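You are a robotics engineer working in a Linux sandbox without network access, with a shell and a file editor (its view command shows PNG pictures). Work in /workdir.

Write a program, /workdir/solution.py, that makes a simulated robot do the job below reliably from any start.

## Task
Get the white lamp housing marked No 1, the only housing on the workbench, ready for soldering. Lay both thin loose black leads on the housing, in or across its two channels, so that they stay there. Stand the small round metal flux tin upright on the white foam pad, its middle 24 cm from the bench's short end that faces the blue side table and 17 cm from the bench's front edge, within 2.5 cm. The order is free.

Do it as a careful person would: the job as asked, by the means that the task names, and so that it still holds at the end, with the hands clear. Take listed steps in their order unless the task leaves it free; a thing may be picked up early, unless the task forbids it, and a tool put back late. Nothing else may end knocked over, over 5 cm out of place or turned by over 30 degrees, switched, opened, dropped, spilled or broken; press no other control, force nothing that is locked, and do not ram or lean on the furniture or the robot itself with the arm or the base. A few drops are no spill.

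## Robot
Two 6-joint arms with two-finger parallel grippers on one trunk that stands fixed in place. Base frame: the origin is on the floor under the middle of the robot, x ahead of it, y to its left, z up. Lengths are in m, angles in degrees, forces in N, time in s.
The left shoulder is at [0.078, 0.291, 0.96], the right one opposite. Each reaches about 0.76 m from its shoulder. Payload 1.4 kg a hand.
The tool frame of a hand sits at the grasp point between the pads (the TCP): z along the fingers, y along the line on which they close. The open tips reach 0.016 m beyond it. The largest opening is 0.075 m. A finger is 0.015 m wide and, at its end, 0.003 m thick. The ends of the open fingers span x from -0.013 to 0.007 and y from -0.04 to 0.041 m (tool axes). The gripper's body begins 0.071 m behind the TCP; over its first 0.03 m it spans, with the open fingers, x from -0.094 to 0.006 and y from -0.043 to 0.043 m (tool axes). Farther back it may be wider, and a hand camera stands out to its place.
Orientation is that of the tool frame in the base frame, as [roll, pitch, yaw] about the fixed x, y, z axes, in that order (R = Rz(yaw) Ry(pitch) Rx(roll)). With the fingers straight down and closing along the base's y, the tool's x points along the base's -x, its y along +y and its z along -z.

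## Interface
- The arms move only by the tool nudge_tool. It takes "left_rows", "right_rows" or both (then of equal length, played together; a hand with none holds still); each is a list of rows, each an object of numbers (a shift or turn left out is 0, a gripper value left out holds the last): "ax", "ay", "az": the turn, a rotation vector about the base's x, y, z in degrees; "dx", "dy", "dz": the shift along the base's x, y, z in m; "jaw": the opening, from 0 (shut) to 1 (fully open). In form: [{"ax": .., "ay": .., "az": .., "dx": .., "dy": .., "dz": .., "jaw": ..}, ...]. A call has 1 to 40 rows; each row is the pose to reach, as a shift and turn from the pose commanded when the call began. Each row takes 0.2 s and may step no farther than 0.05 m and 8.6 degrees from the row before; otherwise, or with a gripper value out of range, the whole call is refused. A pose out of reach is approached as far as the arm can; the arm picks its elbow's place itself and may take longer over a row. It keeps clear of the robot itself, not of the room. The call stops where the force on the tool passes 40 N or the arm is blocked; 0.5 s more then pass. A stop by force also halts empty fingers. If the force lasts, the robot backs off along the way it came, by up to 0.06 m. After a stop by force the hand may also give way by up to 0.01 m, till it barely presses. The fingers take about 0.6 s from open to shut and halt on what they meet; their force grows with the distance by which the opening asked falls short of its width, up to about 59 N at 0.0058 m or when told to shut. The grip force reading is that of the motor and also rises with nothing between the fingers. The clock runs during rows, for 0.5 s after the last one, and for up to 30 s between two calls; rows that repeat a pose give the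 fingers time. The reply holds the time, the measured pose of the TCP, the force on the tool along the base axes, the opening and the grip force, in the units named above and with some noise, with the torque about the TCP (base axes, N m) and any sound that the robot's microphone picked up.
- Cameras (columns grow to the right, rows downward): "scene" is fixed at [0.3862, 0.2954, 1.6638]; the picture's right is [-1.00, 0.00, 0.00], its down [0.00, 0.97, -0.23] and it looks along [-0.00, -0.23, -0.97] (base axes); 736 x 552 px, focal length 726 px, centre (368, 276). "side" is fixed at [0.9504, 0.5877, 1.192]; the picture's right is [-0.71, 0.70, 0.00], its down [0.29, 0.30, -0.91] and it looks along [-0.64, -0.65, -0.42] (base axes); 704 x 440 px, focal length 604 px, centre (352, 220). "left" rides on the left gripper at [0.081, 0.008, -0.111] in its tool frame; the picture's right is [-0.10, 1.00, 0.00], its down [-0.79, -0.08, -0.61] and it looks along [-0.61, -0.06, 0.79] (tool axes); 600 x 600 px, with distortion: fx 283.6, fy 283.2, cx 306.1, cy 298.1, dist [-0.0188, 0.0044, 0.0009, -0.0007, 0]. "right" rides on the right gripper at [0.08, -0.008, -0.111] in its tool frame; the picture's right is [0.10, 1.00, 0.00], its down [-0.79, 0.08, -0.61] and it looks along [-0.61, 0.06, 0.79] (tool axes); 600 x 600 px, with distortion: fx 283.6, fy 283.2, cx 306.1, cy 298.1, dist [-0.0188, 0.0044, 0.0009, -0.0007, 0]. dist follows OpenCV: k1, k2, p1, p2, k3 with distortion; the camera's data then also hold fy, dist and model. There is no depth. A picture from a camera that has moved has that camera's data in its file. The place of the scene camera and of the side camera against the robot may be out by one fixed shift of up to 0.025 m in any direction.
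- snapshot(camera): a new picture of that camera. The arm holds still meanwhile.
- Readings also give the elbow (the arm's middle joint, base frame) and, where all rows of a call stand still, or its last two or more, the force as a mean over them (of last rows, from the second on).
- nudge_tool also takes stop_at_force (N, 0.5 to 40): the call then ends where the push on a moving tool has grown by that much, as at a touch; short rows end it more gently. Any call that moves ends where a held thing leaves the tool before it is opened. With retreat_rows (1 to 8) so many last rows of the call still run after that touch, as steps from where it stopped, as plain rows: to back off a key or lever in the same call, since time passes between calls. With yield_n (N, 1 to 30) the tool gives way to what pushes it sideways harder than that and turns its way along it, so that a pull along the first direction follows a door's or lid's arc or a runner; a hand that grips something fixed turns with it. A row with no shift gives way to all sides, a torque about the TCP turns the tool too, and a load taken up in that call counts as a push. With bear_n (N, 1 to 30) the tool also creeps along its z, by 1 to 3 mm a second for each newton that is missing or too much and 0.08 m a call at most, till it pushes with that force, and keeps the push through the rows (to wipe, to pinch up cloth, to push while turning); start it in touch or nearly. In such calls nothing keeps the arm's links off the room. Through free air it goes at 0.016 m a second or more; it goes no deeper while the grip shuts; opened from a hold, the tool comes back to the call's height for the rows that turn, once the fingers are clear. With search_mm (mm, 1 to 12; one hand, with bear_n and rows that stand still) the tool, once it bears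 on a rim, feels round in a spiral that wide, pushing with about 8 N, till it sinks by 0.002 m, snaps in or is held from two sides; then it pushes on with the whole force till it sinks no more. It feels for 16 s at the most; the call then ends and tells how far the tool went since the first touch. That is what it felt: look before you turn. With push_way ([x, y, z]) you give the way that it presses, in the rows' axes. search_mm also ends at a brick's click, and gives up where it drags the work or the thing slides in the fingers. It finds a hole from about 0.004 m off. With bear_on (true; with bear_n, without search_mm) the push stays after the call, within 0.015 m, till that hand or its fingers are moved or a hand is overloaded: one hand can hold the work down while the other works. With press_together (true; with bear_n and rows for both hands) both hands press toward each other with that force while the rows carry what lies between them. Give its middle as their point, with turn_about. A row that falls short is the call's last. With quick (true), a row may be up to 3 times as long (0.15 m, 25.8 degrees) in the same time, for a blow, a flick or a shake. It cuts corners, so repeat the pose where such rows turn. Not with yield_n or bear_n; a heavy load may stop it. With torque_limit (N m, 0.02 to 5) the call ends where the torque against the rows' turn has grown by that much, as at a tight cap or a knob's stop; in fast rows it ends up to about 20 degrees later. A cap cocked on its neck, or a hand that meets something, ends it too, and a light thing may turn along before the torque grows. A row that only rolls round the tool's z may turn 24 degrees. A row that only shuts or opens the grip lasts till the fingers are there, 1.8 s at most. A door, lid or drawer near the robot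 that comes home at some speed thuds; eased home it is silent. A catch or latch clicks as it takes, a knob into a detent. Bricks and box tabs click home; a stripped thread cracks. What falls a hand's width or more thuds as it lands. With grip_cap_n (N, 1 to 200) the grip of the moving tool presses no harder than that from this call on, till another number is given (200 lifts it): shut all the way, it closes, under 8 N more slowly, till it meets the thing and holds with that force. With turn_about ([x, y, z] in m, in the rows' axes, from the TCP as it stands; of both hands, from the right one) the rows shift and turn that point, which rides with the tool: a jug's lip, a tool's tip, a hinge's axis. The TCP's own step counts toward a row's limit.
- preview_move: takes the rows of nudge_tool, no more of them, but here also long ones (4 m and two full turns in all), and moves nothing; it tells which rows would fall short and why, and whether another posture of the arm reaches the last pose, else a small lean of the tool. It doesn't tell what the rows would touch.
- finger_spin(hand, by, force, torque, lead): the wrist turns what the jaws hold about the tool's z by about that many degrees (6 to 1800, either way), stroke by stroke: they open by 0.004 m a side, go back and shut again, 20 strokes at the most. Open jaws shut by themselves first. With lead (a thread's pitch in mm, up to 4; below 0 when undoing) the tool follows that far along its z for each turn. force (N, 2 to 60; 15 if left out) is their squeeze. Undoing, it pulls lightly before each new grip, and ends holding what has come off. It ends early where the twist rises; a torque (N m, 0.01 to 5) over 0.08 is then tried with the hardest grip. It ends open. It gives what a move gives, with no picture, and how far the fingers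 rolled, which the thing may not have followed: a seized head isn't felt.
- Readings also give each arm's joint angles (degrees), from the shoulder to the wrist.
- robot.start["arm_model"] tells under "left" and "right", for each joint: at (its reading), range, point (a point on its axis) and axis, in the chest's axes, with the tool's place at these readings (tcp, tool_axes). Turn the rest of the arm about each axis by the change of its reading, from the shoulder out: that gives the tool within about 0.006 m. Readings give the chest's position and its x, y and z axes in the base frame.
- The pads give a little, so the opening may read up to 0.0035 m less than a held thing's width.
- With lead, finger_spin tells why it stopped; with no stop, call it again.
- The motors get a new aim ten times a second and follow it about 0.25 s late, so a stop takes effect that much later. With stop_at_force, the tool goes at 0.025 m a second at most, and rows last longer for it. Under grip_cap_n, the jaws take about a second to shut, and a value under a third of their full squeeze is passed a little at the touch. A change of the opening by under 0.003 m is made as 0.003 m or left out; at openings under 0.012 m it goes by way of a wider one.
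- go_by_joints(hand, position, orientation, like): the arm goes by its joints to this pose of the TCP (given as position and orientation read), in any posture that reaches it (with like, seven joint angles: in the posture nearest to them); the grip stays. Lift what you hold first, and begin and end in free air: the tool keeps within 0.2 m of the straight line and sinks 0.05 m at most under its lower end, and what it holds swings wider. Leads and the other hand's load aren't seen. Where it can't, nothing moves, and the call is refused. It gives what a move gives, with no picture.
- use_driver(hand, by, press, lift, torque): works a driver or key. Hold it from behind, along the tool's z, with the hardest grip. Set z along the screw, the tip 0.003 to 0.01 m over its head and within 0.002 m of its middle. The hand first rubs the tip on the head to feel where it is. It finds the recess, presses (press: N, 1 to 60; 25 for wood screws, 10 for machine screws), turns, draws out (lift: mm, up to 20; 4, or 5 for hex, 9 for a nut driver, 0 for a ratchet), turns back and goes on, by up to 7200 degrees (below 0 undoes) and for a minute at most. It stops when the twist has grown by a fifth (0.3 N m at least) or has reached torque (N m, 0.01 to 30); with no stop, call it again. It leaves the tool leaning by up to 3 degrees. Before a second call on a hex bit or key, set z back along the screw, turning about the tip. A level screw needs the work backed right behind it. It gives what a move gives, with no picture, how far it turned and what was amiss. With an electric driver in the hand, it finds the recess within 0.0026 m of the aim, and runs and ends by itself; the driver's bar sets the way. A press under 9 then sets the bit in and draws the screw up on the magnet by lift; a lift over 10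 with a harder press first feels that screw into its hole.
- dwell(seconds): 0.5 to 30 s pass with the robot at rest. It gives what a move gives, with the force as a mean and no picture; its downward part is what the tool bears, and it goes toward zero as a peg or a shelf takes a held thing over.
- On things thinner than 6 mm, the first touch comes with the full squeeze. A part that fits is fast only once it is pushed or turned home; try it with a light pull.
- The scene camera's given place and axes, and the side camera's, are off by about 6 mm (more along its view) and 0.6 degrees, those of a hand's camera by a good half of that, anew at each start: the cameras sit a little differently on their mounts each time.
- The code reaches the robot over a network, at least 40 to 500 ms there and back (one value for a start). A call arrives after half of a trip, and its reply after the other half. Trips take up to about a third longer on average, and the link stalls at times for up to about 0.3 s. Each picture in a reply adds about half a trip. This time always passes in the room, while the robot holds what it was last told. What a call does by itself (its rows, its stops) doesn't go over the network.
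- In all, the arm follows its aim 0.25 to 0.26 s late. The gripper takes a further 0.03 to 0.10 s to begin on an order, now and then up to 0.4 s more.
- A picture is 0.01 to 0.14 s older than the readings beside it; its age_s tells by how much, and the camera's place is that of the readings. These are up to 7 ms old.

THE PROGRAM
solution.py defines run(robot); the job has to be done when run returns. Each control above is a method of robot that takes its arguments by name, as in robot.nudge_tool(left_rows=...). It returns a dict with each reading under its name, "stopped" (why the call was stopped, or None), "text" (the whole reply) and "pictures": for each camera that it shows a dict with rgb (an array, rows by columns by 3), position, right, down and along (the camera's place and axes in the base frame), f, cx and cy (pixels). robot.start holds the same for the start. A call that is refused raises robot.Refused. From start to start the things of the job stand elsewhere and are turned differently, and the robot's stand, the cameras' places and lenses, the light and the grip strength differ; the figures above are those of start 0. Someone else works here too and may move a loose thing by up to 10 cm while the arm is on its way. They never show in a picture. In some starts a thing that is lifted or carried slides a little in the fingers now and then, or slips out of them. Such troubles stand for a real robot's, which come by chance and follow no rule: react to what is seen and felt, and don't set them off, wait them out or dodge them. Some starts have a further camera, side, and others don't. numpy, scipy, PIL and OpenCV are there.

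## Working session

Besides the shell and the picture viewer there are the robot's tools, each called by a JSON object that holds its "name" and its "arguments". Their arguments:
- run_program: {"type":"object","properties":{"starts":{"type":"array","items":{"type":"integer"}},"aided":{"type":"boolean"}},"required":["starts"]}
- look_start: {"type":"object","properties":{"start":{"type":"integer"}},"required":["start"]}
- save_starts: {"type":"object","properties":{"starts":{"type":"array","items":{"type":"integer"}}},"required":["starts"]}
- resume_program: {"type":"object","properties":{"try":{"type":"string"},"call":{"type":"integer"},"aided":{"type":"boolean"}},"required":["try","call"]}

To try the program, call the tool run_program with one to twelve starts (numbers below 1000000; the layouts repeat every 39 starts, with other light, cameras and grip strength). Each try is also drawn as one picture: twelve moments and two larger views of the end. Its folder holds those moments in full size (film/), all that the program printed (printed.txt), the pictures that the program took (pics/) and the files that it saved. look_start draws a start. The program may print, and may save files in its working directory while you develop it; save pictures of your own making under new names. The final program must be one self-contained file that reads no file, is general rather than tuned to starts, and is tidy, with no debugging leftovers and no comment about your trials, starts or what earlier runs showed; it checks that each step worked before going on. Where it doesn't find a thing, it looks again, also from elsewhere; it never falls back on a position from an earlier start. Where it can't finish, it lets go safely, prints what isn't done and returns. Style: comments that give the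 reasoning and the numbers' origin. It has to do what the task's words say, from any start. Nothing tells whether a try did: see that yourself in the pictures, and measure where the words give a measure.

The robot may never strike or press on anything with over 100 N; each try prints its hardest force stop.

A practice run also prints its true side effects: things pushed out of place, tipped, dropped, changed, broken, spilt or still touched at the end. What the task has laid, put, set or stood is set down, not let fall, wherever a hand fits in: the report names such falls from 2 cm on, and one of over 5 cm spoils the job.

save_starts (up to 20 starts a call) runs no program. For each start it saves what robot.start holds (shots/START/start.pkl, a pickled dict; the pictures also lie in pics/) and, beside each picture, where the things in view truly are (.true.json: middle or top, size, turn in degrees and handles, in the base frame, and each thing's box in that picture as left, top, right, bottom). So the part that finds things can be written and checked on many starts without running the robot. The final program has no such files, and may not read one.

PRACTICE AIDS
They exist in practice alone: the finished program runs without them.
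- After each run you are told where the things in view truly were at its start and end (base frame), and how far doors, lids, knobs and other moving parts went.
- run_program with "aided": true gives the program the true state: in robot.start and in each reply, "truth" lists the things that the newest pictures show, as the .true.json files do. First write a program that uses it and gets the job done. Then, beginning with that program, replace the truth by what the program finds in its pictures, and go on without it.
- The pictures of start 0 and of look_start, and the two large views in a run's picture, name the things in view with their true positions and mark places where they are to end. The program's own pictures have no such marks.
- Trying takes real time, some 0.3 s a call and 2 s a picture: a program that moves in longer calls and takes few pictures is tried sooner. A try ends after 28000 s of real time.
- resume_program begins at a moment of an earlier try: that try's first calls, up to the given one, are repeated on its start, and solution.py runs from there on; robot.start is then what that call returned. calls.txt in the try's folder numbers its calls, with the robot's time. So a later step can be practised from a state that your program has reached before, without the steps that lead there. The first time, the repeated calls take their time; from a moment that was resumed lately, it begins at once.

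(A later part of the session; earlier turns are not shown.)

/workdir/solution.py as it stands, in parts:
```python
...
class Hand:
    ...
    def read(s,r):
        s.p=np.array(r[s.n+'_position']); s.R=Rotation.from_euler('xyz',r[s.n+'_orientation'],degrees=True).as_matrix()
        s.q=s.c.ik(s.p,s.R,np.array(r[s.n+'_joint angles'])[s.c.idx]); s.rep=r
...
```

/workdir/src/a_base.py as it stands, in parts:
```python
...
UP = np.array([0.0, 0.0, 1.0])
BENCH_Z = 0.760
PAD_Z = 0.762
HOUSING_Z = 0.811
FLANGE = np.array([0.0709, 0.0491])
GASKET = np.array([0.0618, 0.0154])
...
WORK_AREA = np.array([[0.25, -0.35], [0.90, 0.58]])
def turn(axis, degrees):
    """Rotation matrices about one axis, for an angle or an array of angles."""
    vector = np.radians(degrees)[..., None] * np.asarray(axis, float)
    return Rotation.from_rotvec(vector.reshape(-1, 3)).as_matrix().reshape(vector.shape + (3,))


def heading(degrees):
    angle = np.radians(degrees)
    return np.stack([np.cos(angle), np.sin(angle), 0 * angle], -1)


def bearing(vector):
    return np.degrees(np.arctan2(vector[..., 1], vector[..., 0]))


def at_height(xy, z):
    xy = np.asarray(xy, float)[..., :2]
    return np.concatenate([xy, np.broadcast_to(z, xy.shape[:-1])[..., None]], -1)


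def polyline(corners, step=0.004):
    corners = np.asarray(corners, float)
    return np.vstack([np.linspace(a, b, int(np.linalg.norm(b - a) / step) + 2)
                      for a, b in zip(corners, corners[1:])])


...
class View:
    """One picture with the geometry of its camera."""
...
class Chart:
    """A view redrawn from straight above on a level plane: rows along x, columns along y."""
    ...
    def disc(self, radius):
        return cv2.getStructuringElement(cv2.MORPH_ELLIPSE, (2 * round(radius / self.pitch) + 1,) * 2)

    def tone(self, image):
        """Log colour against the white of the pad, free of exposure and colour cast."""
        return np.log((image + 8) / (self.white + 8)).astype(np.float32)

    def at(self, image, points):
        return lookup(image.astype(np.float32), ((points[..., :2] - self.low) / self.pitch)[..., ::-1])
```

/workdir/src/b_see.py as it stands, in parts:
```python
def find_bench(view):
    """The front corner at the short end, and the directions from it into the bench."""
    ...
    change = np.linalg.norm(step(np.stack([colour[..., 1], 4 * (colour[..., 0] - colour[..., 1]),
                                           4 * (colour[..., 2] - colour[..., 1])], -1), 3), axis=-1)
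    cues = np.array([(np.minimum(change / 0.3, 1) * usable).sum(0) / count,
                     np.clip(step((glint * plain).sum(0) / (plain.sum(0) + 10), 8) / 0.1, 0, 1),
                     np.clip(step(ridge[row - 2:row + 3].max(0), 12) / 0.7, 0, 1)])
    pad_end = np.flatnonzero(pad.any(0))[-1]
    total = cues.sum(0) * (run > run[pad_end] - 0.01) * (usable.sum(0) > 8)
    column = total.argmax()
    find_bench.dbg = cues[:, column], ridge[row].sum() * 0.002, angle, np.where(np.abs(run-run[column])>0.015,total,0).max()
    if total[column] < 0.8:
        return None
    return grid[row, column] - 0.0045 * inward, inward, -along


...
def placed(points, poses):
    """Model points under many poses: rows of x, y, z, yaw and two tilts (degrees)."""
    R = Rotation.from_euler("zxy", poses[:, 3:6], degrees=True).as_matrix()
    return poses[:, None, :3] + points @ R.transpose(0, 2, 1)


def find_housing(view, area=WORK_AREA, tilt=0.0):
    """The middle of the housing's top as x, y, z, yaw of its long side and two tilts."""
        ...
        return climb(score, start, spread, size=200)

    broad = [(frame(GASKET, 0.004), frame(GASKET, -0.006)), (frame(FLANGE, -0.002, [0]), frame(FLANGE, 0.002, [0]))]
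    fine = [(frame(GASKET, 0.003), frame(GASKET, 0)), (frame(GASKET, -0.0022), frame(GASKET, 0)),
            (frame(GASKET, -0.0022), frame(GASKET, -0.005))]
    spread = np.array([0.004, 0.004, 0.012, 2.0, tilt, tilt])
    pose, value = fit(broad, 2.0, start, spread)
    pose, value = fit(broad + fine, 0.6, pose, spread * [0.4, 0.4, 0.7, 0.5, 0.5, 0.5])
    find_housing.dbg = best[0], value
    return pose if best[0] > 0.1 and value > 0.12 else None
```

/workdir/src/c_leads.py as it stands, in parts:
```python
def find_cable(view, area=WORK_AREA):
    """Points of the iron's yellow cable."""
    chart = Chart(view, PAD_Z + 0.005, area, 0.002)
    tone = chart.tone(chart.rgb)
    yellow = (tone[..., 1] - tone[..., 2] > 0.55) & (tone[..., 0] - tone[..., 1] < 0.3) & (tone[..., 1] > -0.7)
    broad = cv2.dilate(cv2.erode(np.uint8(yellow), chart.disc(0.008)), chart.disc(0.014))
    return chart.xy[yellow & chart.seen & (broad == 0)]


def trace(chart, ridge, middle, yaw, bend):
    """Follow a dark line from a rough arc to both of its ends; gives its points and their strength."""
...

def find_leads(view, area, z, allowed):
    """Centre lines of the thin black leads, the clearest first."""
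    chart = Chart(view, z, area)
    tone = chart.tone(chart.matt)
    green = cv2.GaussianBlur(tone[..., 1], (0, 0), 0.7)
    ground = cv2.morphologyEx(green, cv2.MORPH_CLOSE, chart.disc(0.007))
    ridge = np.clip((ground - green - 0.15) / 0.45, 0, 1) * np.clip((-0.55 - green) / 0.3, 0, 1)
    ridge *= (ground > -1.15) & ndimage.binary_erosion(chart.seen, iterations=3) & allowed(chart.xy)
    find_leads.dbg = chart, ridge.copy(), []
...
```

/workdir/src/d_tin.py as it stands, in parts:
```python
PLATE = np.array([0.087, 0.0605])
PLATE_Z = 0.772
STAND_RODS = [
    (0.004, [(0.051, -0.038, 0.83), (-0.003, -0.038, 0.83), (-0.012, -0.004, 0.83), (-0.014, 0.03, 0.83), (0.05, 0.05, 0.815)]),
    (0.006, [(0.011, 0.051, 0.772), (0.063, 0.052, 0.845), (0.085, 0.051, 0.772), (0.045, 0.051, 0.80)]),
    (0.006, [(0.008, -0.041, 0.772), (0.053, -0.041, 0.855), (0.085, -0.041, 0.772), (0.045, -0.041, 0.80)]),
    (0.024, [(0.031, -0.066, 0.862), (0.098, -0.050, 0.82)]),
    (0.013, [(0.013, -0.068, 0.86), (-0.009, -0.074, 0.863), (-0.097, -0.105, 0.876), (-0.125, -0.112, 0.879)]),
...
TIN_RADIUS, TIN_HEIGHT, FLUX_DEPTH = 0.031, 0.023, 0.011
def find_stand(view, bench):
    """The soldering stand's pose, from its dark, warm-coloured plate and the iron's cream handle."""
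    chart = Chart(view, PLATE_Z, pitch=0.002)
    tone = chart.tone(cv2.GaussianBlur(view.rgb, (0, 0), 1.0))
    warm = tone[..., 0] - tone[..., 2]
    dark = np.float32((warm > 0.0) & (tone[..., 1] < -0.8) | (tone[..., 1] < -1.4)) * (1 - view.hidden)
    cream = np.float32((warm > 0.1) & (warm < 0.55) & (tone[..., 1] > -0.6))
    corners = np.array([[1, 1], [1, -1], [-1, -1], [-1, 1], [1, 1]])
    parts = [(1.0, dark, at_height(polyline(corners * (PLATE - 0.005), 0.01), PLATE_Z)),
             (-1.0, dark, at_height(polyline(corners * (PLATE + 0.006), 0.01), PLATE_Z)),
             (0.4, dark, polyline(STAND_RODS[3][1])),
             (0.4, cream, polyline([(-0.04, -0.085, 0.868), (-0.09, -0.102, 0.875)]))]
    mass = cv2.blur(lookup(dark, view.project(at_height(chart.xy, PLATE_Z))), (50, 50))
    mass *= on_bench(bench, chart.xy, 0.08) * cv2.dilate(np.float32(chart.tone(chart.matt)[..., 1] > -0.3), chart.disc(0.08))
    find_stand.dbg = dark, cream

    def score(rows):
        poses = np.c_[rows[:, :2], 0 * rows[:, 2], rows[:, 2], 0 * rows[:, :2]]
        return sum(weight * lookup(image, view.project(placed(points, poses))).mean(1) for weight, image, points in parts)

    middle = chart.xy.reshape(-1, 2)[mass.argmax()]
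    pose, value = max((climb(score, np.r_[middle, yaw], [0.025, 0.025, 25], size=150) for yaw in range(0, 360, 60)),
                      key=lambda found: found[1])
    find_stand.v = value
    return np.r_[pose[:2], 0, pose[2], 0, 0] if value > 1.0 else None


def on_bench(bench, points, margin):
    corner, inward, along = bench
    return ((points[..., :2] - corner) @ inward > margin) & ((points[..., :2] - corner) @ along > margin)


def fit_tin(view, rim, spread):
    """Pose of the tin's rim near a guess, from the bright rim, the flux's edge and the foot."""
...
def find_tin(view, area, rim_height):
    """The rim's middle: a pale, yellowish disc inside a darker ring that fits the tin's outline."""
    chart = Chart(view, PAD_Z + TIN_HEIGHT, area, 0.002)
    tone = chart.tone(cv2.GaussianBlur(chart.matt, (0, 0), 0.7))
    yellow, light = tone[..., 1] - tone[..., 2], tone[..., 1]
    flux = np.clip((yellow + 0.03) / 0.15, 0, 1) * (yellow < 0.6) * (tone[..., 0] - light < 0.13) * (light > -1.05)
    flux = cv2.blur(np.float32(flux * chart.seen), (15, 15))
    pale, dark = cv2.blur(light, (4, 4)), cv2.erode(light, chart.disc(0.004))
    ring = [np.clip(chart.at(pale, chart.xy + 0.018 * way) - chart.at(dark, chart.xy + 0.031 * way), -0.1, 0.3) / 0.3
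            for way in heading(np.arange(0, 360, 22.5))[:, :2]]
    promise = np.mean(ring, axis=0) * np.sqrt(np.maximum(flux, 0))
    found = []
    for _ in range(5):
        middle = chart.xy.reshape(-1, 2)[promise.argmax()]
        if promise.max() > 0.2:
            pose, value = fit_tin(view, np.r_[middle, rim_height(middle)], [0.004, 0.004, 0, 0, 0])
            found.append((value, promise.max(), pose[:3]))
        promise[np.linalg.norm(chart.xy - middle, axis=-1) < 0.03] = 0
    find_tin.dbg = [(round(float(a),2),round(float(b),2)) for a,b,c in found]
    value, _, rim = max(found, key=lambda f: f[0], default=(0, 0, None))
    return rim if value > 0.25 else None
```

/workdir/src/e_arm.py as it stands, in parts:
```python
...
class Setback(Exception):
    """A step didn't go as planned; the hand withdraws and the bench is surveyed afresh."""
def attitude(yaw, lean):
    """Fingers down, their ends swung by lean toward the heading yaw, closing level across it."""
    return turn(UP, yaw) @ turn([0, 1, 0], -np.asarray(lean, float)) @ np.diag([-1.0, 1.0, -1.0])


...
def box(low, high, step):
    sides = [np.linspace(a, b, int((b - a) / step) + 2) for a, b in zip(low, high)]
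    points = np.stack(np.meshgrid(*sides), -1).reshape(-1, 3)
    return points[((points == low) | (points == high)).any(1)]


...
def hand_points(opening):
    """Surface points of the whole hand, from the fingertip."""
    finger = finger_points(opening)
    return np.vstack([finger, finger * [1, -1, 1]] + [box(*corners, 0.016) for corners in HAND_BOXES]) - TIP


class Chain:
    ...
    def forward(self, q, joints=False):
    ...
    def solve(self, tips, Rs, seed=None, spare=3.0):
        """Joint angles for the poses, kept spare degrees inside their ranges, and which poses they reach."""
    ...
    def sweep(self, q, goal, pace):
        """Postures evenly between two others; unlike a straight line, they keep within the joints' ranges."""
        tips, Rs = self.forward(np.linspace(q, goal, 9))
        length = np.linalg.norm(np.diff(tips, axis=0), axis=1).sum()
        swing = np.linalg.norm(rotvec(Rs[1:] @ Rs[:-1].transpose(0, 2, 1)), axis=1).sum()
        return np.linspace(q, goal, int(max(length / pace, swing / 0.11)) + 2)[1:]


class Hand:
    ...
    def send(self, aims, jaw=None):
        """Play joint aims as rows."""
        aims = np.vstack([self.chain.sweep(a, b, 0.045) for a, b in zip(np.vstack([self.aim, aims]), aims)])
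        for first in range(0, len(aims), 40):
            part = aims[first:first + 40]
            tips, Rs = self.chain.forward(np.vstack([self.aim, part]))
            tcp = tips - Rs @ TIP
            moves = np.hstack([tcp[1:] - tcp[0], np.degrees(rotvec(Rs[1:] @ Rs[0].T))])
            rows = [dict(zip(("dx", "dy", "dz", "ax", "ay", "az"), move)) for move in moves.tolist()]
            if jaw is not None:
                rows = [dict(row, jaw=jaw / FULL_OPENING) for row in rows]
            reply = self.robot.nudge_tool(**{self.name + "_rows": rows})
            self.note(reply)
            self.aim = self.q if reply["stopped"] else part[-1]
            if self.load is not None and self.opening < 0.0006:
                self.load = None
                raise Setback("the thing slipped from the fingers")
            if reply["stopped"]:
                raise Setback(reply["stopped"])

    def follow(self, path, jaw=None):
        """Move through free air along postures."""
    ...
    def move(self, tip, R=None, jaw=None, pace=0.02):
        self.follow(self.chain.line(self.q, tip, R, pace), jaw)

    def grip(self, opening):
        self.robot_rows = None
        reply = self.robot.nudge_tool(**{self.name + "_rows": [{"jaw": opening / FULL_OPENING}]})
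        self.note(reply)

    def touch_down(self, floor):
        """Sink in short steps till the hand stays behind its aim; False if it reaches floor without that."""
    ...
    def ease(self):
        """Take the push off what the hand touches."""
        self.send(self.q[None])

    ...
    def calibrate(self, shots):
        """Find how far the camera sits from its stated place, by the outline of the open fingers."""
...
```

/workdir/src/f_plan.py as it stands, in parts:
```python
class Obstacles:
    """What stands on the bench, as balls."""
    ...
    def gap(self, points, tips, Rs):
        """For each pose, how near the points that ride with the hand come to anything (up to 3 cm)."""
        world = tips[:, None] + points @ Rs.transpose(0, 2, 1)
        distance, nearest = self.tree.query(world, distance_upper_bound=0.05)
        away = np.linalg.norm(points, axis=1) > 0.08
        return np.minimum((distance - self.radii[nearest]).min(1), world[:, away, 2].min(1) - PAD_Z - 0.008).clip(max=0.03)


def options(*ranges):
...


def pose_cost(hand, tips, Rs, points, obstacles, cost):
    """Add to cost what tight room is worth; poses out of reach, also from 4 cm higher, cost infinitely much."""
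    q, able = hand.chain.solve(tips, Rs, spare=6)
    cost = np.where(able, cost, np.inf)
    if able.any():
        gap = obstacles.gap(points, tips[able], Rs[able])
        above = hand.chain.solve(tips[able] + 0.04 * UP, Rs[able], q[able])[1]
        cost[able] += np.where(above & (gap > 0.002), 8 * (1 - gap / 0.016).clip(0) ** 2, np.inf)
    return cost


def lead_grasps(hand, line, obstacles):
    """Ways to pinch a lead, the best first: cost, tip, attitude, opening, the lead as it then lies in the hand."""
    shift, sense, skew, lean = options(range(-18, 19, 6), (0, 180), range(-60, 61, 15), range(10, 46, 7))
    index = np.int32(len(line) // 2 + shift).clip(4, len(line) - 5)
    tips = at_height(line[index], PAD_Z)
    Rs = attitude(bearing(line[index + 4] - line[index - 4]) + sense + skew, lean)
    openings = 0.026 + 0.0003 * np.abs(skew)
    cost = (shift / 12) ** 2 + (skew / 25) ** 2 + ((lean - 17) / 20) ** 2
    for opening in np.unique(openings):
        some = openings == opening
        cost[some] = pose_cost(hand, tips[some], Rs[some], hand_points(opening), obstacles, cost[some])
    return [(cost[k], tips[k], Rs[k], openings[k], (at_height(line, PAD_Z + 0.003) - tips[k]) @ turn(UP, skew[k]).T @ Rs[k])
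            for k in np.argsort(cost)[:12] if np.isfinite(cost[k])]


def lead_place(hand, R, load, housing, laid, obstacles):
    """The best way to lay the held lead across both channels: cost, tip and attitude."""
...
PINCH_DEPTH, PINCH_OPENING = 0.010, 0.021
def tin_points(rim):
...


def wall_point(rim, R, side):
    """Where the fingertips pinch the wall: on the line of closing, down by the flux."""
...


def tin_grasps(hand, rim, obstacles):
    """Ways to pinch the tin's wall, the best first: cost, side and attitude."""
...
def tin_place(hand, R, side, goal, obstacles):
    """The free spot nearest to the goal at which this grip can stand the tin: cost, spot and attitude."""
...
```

```bash
cd /workdir; python3 - <<'E'
s=open('src/f_plan.py').read()
s=s.replace('''        away = np.linalg.norm(points, axis=1) > 0.08
        return np.minimum((distance - self.radii[nearest]).min(1), world[:, away, 2].min(1) - PAD_Z - 0.008).clip(max=0.03)''','''        lever = np.linalg.norm(points, axis=1)
        room = np.minimum(distance - self.radii[nearest], np.where(lever > 0.1, world[..., 2] - PAD_Z, np.inf))
        return (room - 0.05 * lever).min(1).clip(max=0.03)''')
s=s.replace("(gap > 0.002), 8 * (1 - gap / 0.016).clip(0) ** 2","(gap > 0.0), 10 * (1 - gap / 0.015).clip(0) ** 2")
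s=s.replace("for k in np.argsort(cost)[:12] if","for k in np.argsort(cost)[:40] if")
open('src/f_plan.py','w').write(s)
s=open('src/c_leads.py').read()
i=s.index("def find_leads(")
s=s[:i]+'''def dark_lines(chart, darkness=0.55):
    """How much each place looks like a thin black line on a lighter ground, from 0 to 1."""
    green = cv2.GaussianBlur(chart.tone(chart.matt)[..., 1], (0, 0), 0.7)
    ground = cv2.morphologyEx(green, cv2.MORPH_CLOSE, chart.disc(0.007))
    ridge = np.clip((ground - green - 0.15) / 0.45, 0, 1) * np.clip((-darkness - green) / 0.3, 0, 1)
    return ridge * (ground > -1.15) * ndimage.binary_erosion(chart.seen, iterations=3)


def find_leads(chart, allowed, yaws=range(0, 180, 5), cover=0.8):
    """Centre lines of the thin black leads, the clearest first."""
    ridge, faint = dark_lines(chart) * allowed, dark_lines(chart, 0.25) * allowed
    D.ridge = chart, ridge.copy()  #D
    run, leads = np.linspace(-0.05, 0.05, 26), []
    for _ in range(4):
        broad, seeds = cv2.dilate(ridge, chart.disc(0.002)), chart.xy[::2, ::2][ridge[::2, ::2] > 0.5]
        if not len(seeds):
            break
        best = (0.0,)
        for yaw, bend in itertools.product(yaws, (-6, -3, 0, 3, 6)):
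            shape = run[:, None] * heading(yaw)[:2] + (bend * run ** 2 / 2)[:, None] * heading(yaw + 90)[:2]
            share = chart.at(broad, seeds[:, None] + shape).mean(1)
            best = max(best, (share.max(), share.argmax(), yaw, bend))
        D('  lead candidate', best[0], seeds[best[1]])  #D
        if best[0] < cover:
            break
        line, strength = trace(chart, faint, seeds[best[1]], *best[2:])
        if line is None:
            break
        D('    strength', strength, 'length', np.linalg.norm(line[-1] - line[0]))  #D
        if 0.085 < np.linalg.norm(line[-1] - line[0]) < 0.19:
            leads.append(line)
        near = np.zeros(ridge.shape, np.uint8)
        cv2.polylines(near, [np.int32((line - chart.low)[:, ::-1] / chart.pitch)], False, 1, 9)
        ridge[near > 0] = 0
    return leads


def track_lead(view, line, about, reach):
    """How far a lead lies beside its expected line at the point about, or None if it isn't there."""
    chart = Chart(view, LEAD_Z, [line.min(0) - 0.04, line.max(0) + 0.04])
    ridge = dark_lines(chart, 0.4)
    across = heading(bearing(line[-1] - line[0]) + 90)[:2]
    shift, twist = options(np.arange(-reach, reach, 0.0007), range(-10, 11, 2))
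    lines = about + (line - about) @ turn(UP, twist)[:, :2, :2].transpose(0, 2, 1) + shift[:, None, None] * across
    weight = 0.1 + np.exp(-(np.linalg.norm(line - about, axis=1) / 0.03) ** 2)
    best = (chart.at(cv2.GaussianBlur(ridge, (0, 0), 1.5), lines) @ weight).argmax()
    seen = chart.at(ndimage.binary_erosion(chart.seen, iterations=5), lines[best][None])
    found = chart.at(cv2.dilate(ridge, chart.disc(0.005)), lines[best][None])
    D('  track', shift[best], twist[best], 'seen', seen.mean(), 'cover', (found * seen).sum() / (seen.sum() + 1e-9))  #D
    return shift[best] * across if seen.mean() > 0.3 and (found * seen).sum() > 0.75 * seen.sum() else None


def within(pose, half, points, margin=0.0):
    """Which points lie over a rectangle with these half sides."""
    local = (points[..., :2] - pose[:2]) @ turn(UP, pose[3])[:2, :2]
    return (np.abs(local) < half + margin).all(-1)


def raised(view, xy, z, height):
    """Where the rays through points at the level z pass the level height."""
    return view.position[:2] + (xy - view.position[:2]) * (view.position[2] - height) / (view.position[2] - z)
'''
s=s.replace("chart = Chart(view, PAD_Z + 0.005, area, 0.002)","chart = Chart(view, LEAD_Z, area, 0.002)")
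open('src/c_leads.py','w').write(s)
s=open('src/a_base.py').read()
s=s.replace("HOUSING_Z = 0.811","LEAD_Z = 0.766\nHOUSING_Z = 0.811")
open('src/a_base.py','w').write(s)
s=open('src/b_see.py').read()
s=s.replace("    find_bench.dbg = cues[:, column], ridge[row].sum() * 0.002, angle, np.where(np.abs(run-run[column])>0.015,total,0).max()","    D('  bench', cues[:, column], ridge[row].sum() * 0.002, angle, np.where(np.abs(run-run[column])>0.015,total,0).max())  #D")
s=s.replace("    find_housing.dbg = best[0], value\n    return pose if best[0] > 0.1 and value > 0.12 else None","    D('  housing', pose, best[0], value)  #D\n    return pose if value > 0.3 else None")
open('src/b_see.py','w').write(s)
s=open('src/d_tin.py').read()
s=s.replace("    find_stand.dbg = dark, cream\n","").replace("    find_stand.v = value","    D('  stand', pose, value)  #D")
s=s.replace("found.append((value, promise.max(), pose[:3]))","found.append((value + promise.max(), pose[:3]))\n            D('  tin candidate', pose[:2], value, promise.max()) if value + promise.max() > 1.1 else 0  #D")
s=s.replace("    find_tin.dbg = [(round(float(a),2),round(float(b),2)) for a,b,c in found]\n","")
s=s.replace("value, _, rim = max(found, key=lambda f: f[0], default=(0, 0, None))\n    return rim if value > 0.25 else None","value, rim = max(found, key=lambda f: f[0], default=(0, None))\n    return rim if value > 1.2 else None")
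open('src/d_tin.py','w').write(s)
s=open('src/e_arm.py').read()
s=s.replace("        self.robot_rows = None\n","")
s=s.replace("            self.aim = self.q if reply","            D.moved(self, tips[-1], reply)  #D\n            self.aim = self.q if reply")
open('src/e_arm.py','w').write(s)
E
cat > src/g_job.py <<'E'


GOAL_FROM_END, GOAL_FROM_FRONT = 0.24, 0.17


class Job:
    def __init__(self, robot):
        self.robot = robot
        self.left, self.right = self.hands = Hand(robot, "left"), Hand(robot, "right")
        self.shift = np.zeros(3)
        self.bench = self.housing = self.stand = self.tin = None
        self.cable, self.loose, self.laid = np.zeros((0, 3)), [], []

    def scene(self):
        return View(self.robot.snapshot(camera="scene")["pictures"]["scene"], self.shift)

    def obstacles(self, but=None):
        parts = [(0.003, self.cable), (0.0, np.zeros((1, 3)))]
        if self.housing is not None:
            body = box(np.r_[-FLANGE, BENCH_Z - HOUSING_Z], np.r_[FLANGE, 0.0], 0.006)
            parts.append((0.0, placed(body, self.housing[None])[0]))
        if self.stand is not None:
            parts += [(radius, placed(polyline(rod), self.stand[None])[0]) for radius, rod in STAND_RODS]
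            parts.append((0.0, placed(box(np.r_[-PLATE, BENCH_Z], np.r_[PLATE, PLATE_Z], 0.006), self.stand[None])[0]))
        if self.tin is not None and self.tin is not but:
            parts.append((0.0, tin_points(self.tin)))
        parts += [(0.004, at_height(line, LEAD_Z)) for line in self.loose if line is not but]
        parts += [(0.004, at_height(line, HOUSING_Z + 0.004)) for line in self.laid]
        return Obstacles(parts)

    def travel(self, hand, goal, obstacles, jaw=None):
        """Go to a posture: up, across at the lowest height that is clear for the hand and its load, and down."""
        chain, points = hand.chain, hand_points(max(hand.opening, jaw or 0))
        if hand.load is not None:
            points = np.vstack([points, hand.load])
        tip = chain.forward(goal[None])[0][0]
        for height in np.arange(0.80, 1.0, 0.012):
            up = chain.line(hand.q, at_height(hand.tip, max(height, hand.tip[2])))
            down = chain.line(goal, at_height(tip, max(height, tip[2])))
            across = chain.sweep(up[-1], down[-1], 0.035 if hand.load is None else 0.02)
            tips, Rs = chain.forward(across)
            if tips[:, 2].min() > 0.795 and obstacles.gap(points, tips, Rs).min() > 0.013:
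                break
        D(' travel', hand.name, 'to', tip, 'at', height)  #D
        hand.follow(np.vstack([up, across, down[-2::-1], goal]), jaw)

    def go(self, hand, tip, R, obstacles, jaw=None):
        self.travel(hand, hand.chain.solve(tip, R)[0][0], obstacles, jaw)

    def park(self):
        for hand in self.hands:
            if np.abs(hand.q - hand.rest).max() > 5:
                self.travel(hand, hand.rest, self.obstacles())

    def sight_housing(self, hand):
        """The housing's middle as a hand above it sees it, or None."""
        pose = find_housing(hand.view(), [self.housing[:2] - 0.14, self.housing[:2] + 0.14], 3.0)
        if pose is not None:
            return hand.tip + (pose[:3] - hand.tip) @ Rotation.from_euler("xy", pose[4:], degrees=True).as_matrix()

    def prepare(self):
        shots = [[(View(self.robot.start["pictures"][hand.name]), hand.tip, hand.R)] for hand in self.hands]
        self.park()
        for hand, earlier in zip(self.hands, shots):
            hand.calibrate(earlier + [(hand.view(), hand.tip, hand.R)])
            D('mount', hand.name, hand.mount)  #D
        for _ in range(3):
            view = self.scene()
            self.housing = find_housing(view)
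            if self.housing is None:
                continue
            self.shift = self.shift + (HOUSING_Z - self.housing[2]) * UP
            self.housing[2] = HOUSING_Z
            offset = self.housing[:3] - self.left.chain.points[0]
            lean = np.interp(np.linalg.norm(offset[:2]), [0.45, 0.62], [15, 38])
            self.go(self.left, self.housing[:3] + 0.08 * UP, attitude(bearing(offset) + 20, lean), self.obstacles(), 0.01)
            seen = self.sight_housing(self.left)
            self.park()
            again = find_housing(self.scene())
            if seen is not None and again is not None and np.linalg.norm((again - self.housing)[:2]) < 0.008:
                self.shift[:2] += (seen - self.housing[:3])[:2]
                D('shift', self.shift, 'seen', seen)  #D
                return

    def survey(self):
        self.park()
        view = self.scene()
        self.bench = self.bench or find_bench(view)
        housing = find_housing(view)
        if housing is not None:
            self.housing = np.r_[raised(view, housing[:2], housing[2], HOUSING_Z), HOUSING_Z, housing[3:]]
        stand = find_stand(view, self.bench)
        self.stand = self.stand if stand is None else stand
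        cable = find_cable(view)
        on_plate = within(self.stand, PLATE, cable, 0.02)
        self.cable = np.vstack([at_height(cable[~on_plate], LEAD_Z), at_height(raised(view, cable[on_plate], LEAD_Z, 0.778), 0.778)])
        self.cable = self.cable[self.cable[:, 0] < 9]
        self.tin = find_tin(view, WORK_AREA, lambda xy: (PLATE_Z if within(self.stand, PLATE, xy) else PAD_Z) + TIN_HEIGHT)
        chart = Chart(view, LEAD_Z)
        free = on_bench(self.bench, chart.xy, 0.012) & ~within(self.stand, PLATE, chart.xy, 0.006)
        free &= ~within(self.housing, FLANGE, raised(view, chart.xy, LEAD_Z, HOUSING_Z), 0.002)
        self.loose = find_leads(chart, free)
        chart = Chart(view, HOUSING_Z + 0.004, [self.housing[:2] - 0.13, self.housing[:2] + 0.13])
        self.laid = find_leads(chart, within(self.housing, np.array([GASKET[0] - 0.005, 0.09]), chart.xy),
                               self.housing[3] + np.arange(35, 146, 5), 0.7)
        corner, inward, along = self.bench
        self.goal = corner + GOAL_FROM_FRONT * inward + GOAL_FROM_END * along
        D('survey housing', self.housing[:4], 'tin', self.tin, 'goal', self.goal, 'loose', [l[len(l) // 2] for l in self.loose], 'laid', [l[len(l) // 2] for l in self.laid])  #D

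    def choose_lead(self):
        best = (np.inf,)
        for line in self.loose[:2 - len(self.laid)]:
            obstacles = self.obstacles(line)
            for hand, extra in ((self.left, 0.0), (self.right, 2.0)):
                if extra < best[0]:
                    for cost, tip, R, opening, load in lead_grasps(hand, line, obstacles):
                        if cost + extra >= best[0] - 0.3:
                            break
                        total = cost + extra + lead_place(hand, R, load, self.housing, self.laid, obstacles)[0]
                        best = min(best, (total, hand, line, tip, R, opening, load), key=lambda choice: choice[0])
        if np.isinf(best[0]):
            raise Setback("no hand can get at a lead")
        D('lead plan', best[0], best[1].name, best[3], D.yl(best[4]), best[5])  #D
        return best[1:]

    def lay_lead(self):
        hand, line, tip, R, opening, load = self.choose_lead()
        obstacles = self.obstacles(line)
        self.go(hand, tip + 0.06 * UP, R, obstacles, opening)
        for reach, height in ((0.018, 0.022), (0.009, 0.012)):
            shift = track_lead(hand.view(), line, tip[:2], reach)
            if shift is None:
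                raise Setback("the lead isn't where it was")
            tip, expected, line = tip + np.r_[shift, 0], line, line + shift
            hand.move(tip + height * UP, R, pace=0.012)
        if not hand.touch_down(PAD_Z - 0.02):
            raise Setback("the fingers didn't reach the bench")
        hand.grip(0.0)
        D('  gripped', hand.opening)  #D
        if not 0.0008 < hand.opening < 0.0075:
            raise Setback("the fingers didn't close on a lead")
        hand.load = load
        hand.move(hand.tip + 0.04 * UP, pace=0.012)
        for _ in range(3):
            cost, tip, R = lead_place(hand, R, load, self.housing, self.laid, obstacles)
            D('place plan', cost, tip, D.yl(R))  #D
            self.go(hand, tip + 0.055 * UP, R, obstacles)
            seen = self.sight_housing(hand)
            D('  seen', seen)  #D
            if seen is not None and np.linalg.norm((seen - self.housing[:3])[:2]) < 0.02:
                break
            self.survey()
            obstacles = self.obstacles()
        else:
            raise Setback("the housing isn't where it was")
        tip = tip + seen - self.housing[:3]
        hand.move(tip + 0.014 * UP, R, pace=0.012)
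        if not hand.touch_down(tip[2] - 0.02):
            raise Setback("the lead didn't come to rest on the housing")
        self.release(hand, 0.016)

    def release(self, hand, opening):
        hand.ease()
        hand.load = None
        hand.grip(opening)
        hand.move(hand.tip + 0.045 * UP, pace=0.012)

    def choose_pinch(self, obstacles):
        best = (np.inf,)
        for hand in self.hands:
            for cost, side, R in tin_grasps(hand, self.tin, obstacles)[:4]:
                if cost < best[0] - 0.3:
                    more, spot, turned = tin_place(hand, R, side, self.goal, obstacles)
                    best = min(best, (cost + more, hand, side, R, spot, turned), key=lambda choice: choice[0])
        if np.isinf(best[0]):
            raise Setback("no hand can get at the tin")
        D('tin plan', best[0], best[1].name, best[2], D.yl(best[3]), best[4], D.yl(best[5]))  #D
        return best[1:]

    def move_tin(self):
        obstacles = self.obstacles(self.tin)
        hand, side, R, spot, turned = self.choose_pinch(obstacles)
        back, rim = -np.cross(R[:, 1], UP), self.tin
        self.go(hand, wall_point(rim, R, side) + 0.06 * UP + 0.01 * back, R, obstacles, PINCH_OPENING)
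        for spread, height in ((0.006, 0.024), (0.003, 0.0)):
            pose, value = fit_tin(hand.view(), rim, [spread] * 3 + [3, 3])
            D('  tin fit', pose, value)  #D
            if value < 0.5 or np.linalg.norm(pose[:3] - rim) > 4 * spread:
                raise Setback("the tin isn't where it was")
            rim = pose[:3]
            tip = placed(wall_point(np.zeros(3), R, side)[None], pose[None])[0, 0]
            hand.move(tip + height * UP, R, pace=0.008)
        D('  at depth', hand.tip - tip)  #D
        D.peek(hand)  #D
        hand.grip(0.0)
        D('  gripped', hand.opening)  #D
        if not 0.0008 < hand.opening < 0.0075:
            raise Setback("the fingers didn't close on the tin's wall")
        hand.load = (tin_points(rim) - tip) @ R
        hand.move(hand.tip + 0.018 * UP, pace=0.008)
        hand.move(hand.tip + 0.014 * UP + 0.018 * back, pace=0.008)
        D.peek(hand)  #D
        tip = wall_point(spot + rim - self.tin, turned, side)
        self.go(hand, tip + 0.025 * UP, turned, obstacles)
        if not hand.touch_down(tip[2] - 0.025):
            raise Setback("the tin didn't come to rest on the pad")
        self.release(hand, PINCH_OPENING)

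    def withdraw(self):
        for hand in self.hands:
            if np.abs(hand.q - hand.rest).max() > 5:
                hand.load = None
                hand.grip(max(hand.opening, PINCH_OPENING))
                hand.move(hand.tip + 0.04 * UP)

    def work(self):
        self.prepare()
        for _ in range(12):
            self.survey()
            try:
                if len(self.laid) < 2 and self.loose:
                    self.lay_lead()
                elif self.tin is not None and np.linalg.norm(self.tin[:2] - self.goal) > 0.012:
                    self.move_tin()
                else:
                    break
            except Setback as why:
                print("setback:", why)
                D('SETBACK', why)  #D
                self.withdraw()


def run(robot):
    robot = D.begin(robot)  #D
    Job(robot).work()
E
cat > src/y_debug.py <<'E'


class Debug:
    f=None; peeks=True
    def __call__(s,*a):
        def fm(x):
            if isinstance(x,(float,np.floating)): return f'{x:.4g}'
            if isinstance(x,np.ndarray): return '['+' '.join(f'{v:.4f}'.rstrip('0') for v in x.ravel())+']'
            if isinstance(x,list): return '('+', '.join(map(fm,x))+')'
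            return str(x)
        if s.f: print(*map(fm,a),file=s.f,flush=True)
    def yl(s,R): return int(round(bearing(-R[:,0]+R[:,2]))),int(round(np.degrees(np.arccos(-R[2,2]))))
    def moved(s,hand,aim,r): s(f'      #{s.n} t{r["time_s"]:.0f}',hand.name[0],hand.tip,'aim',(aim-hand.tip).round(3),'F',np.round(r[hand.name+'_force']),'op',hand.opening,r['stopped'] or '')
    def peek(s,hand):
        if s.peeks: hand.robot.snapshot(camera=hand.name)
    def begin(s,robot):
        import pickle
        s.f=open('log.txt','w'); s.n=0; rec=open('calls.pkl','wb')
        def slim(r): return {**r,'pictures':{c:{k:v for k,v in p.items() if k!='rgb'} for c,p in r['pictures'].items()}}
        pickle.dump(('start',{},slim(robot.start)),rec); seen={}
        class Proxy:
            start=robot.start; Refused=robot.Refused
            def __getattr__(p,name):
                def call(**kw):
                    s.n+=1; r=getattr(robot,name)(**kw); pickle.dump((name,kw,slim(r)),rec); rec.flush()
                    if name=='snapshot': s(f'    pic #{s.n}',kw['camera'])
                    return r
                return call
        return Proxy()
D=Debug()
E
cat > dev/build.py <<'E'
import glob,sys,re
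final=len(sys.argv)>1
t=''.join(open(f).read() for f in sorted(glob.glob('/workdir/src/[a-%s]_*.py'%('x' if final else 'y'))))
if final: t=''.join(l for l in t.splitlines(True) if not l.rstrip().endswith('#D'))
open('/workdir/solution.py','w').write(t); compile(t,'s','exec'); print(len(t.splitlines()),'lines')
E
python3 dev/build.py
```

```text
986 lines
```

{"name": "run_program", "arguments": {"starts": [3]}}

```text
start 3: the program ran to its end; ended at 136 s after 78 calls; force stops 0; side effects: none; picture: runs/010_start3/film.png
truly, at the start (base frame, m): connector lead middle [0.515, 0.073, 0.767], turned 11.0 degrees; lamp housing middle [0.444, -0.05, 0.786], turned -88.0 degrees; connector lead middle [0.497, 0.178, 0.764], turned 150.0 degrees; flux tin middle [0.582, -0.109, 0.783], turned -70.0 degrees; white foam pad top [0.56, 0.21, 0.762], turned -90.0 degrees; led strip middle [0.443, -0.23, 0.761], turned -90.0 degrees; led strip middle [0.478, -0.222, 0.762], turned -91.0 degrees; led strip middle [0.452, -0.26, 0.763], turned 94.0 degrees; led strip middle [0.487, -0.217, 0.766], turned -90.0 degrees; led strip middle [0.492, -0.196, 0.761], turned 87.0 degrees; led strip middle [0.461, -0.261, 0.764], turned -88.0 degrees; led strip middle [0.478, -0.248, 0.766], turned -90.0 degrees; led strip middle [0.503, -0.222, 0.763], turned 89.0 degrees; led strip middle [0.516, -0.219, 0.761], turned -90.0 degrees; led strip middle [0.518, -0.231, 0.765], turned 106.0 degrees; led strip middle [0.526, -0.216, 0.763], turned -92.0 degrees
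truly, at the end (base frame, m): connector lead middle [0.444, -0.028, 0.81], turned 25.0 degrees; lamp housing middle [0.444, -0.05, 0.786], turned -88.0 degrees; connector lead middle [0.445, -0.063, 0.811], turned 178.0 degrees; flux tin middle [0.562, 0.17, 0.773], turned -77.0 degrees; white foam pad top [0.56, 0.21, 0.762], turned -90.0 degrees; board offcut middle [0.449, -0.451, 0.761], turned 173.0 degrees; board offcut middle [0.472, -0.469, 0.761], turned -96.0 degrees; board offcut middle [0.481, -0.487, 0.761], turned -124.0 degrees; insulation scrap middle [0.492, -0.438, 0.761], turned -122.0 degrees; board offcut middle [0.473, -0.373, 0.761], turned -176.0 degrees; led strip panel middle [0.536, -0.586, 0.761], turned -95.0 degrees; wire stripper handle middle [0.497, -0.389, 0.765], turned to -0.0 degrees (shut 38.0, open 0.0); insulation scrap middle [0.459, -0.338, 0.761], turned -107.0 degrees; insulation scrap middle [0.474, -0.353, 0.761], turned -92.0 degrees; insulation scrap middle [0.478, -0.346, 0.761], turned -70.0 degrees; tip thermometer middle [0.505, -0.745, 0.775], turned -90.0 degrees
truly, parts that move: wire stripper handle turns from 38 (shut) to 0 (open) degrees: -0 at the start, -0 to -0 on the way, -0 at the end; housing carton front flap turns from 0 (shut) to 130 (open) degrees: -0 at the start, -0 to -0 on the way, -0 at the end
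```

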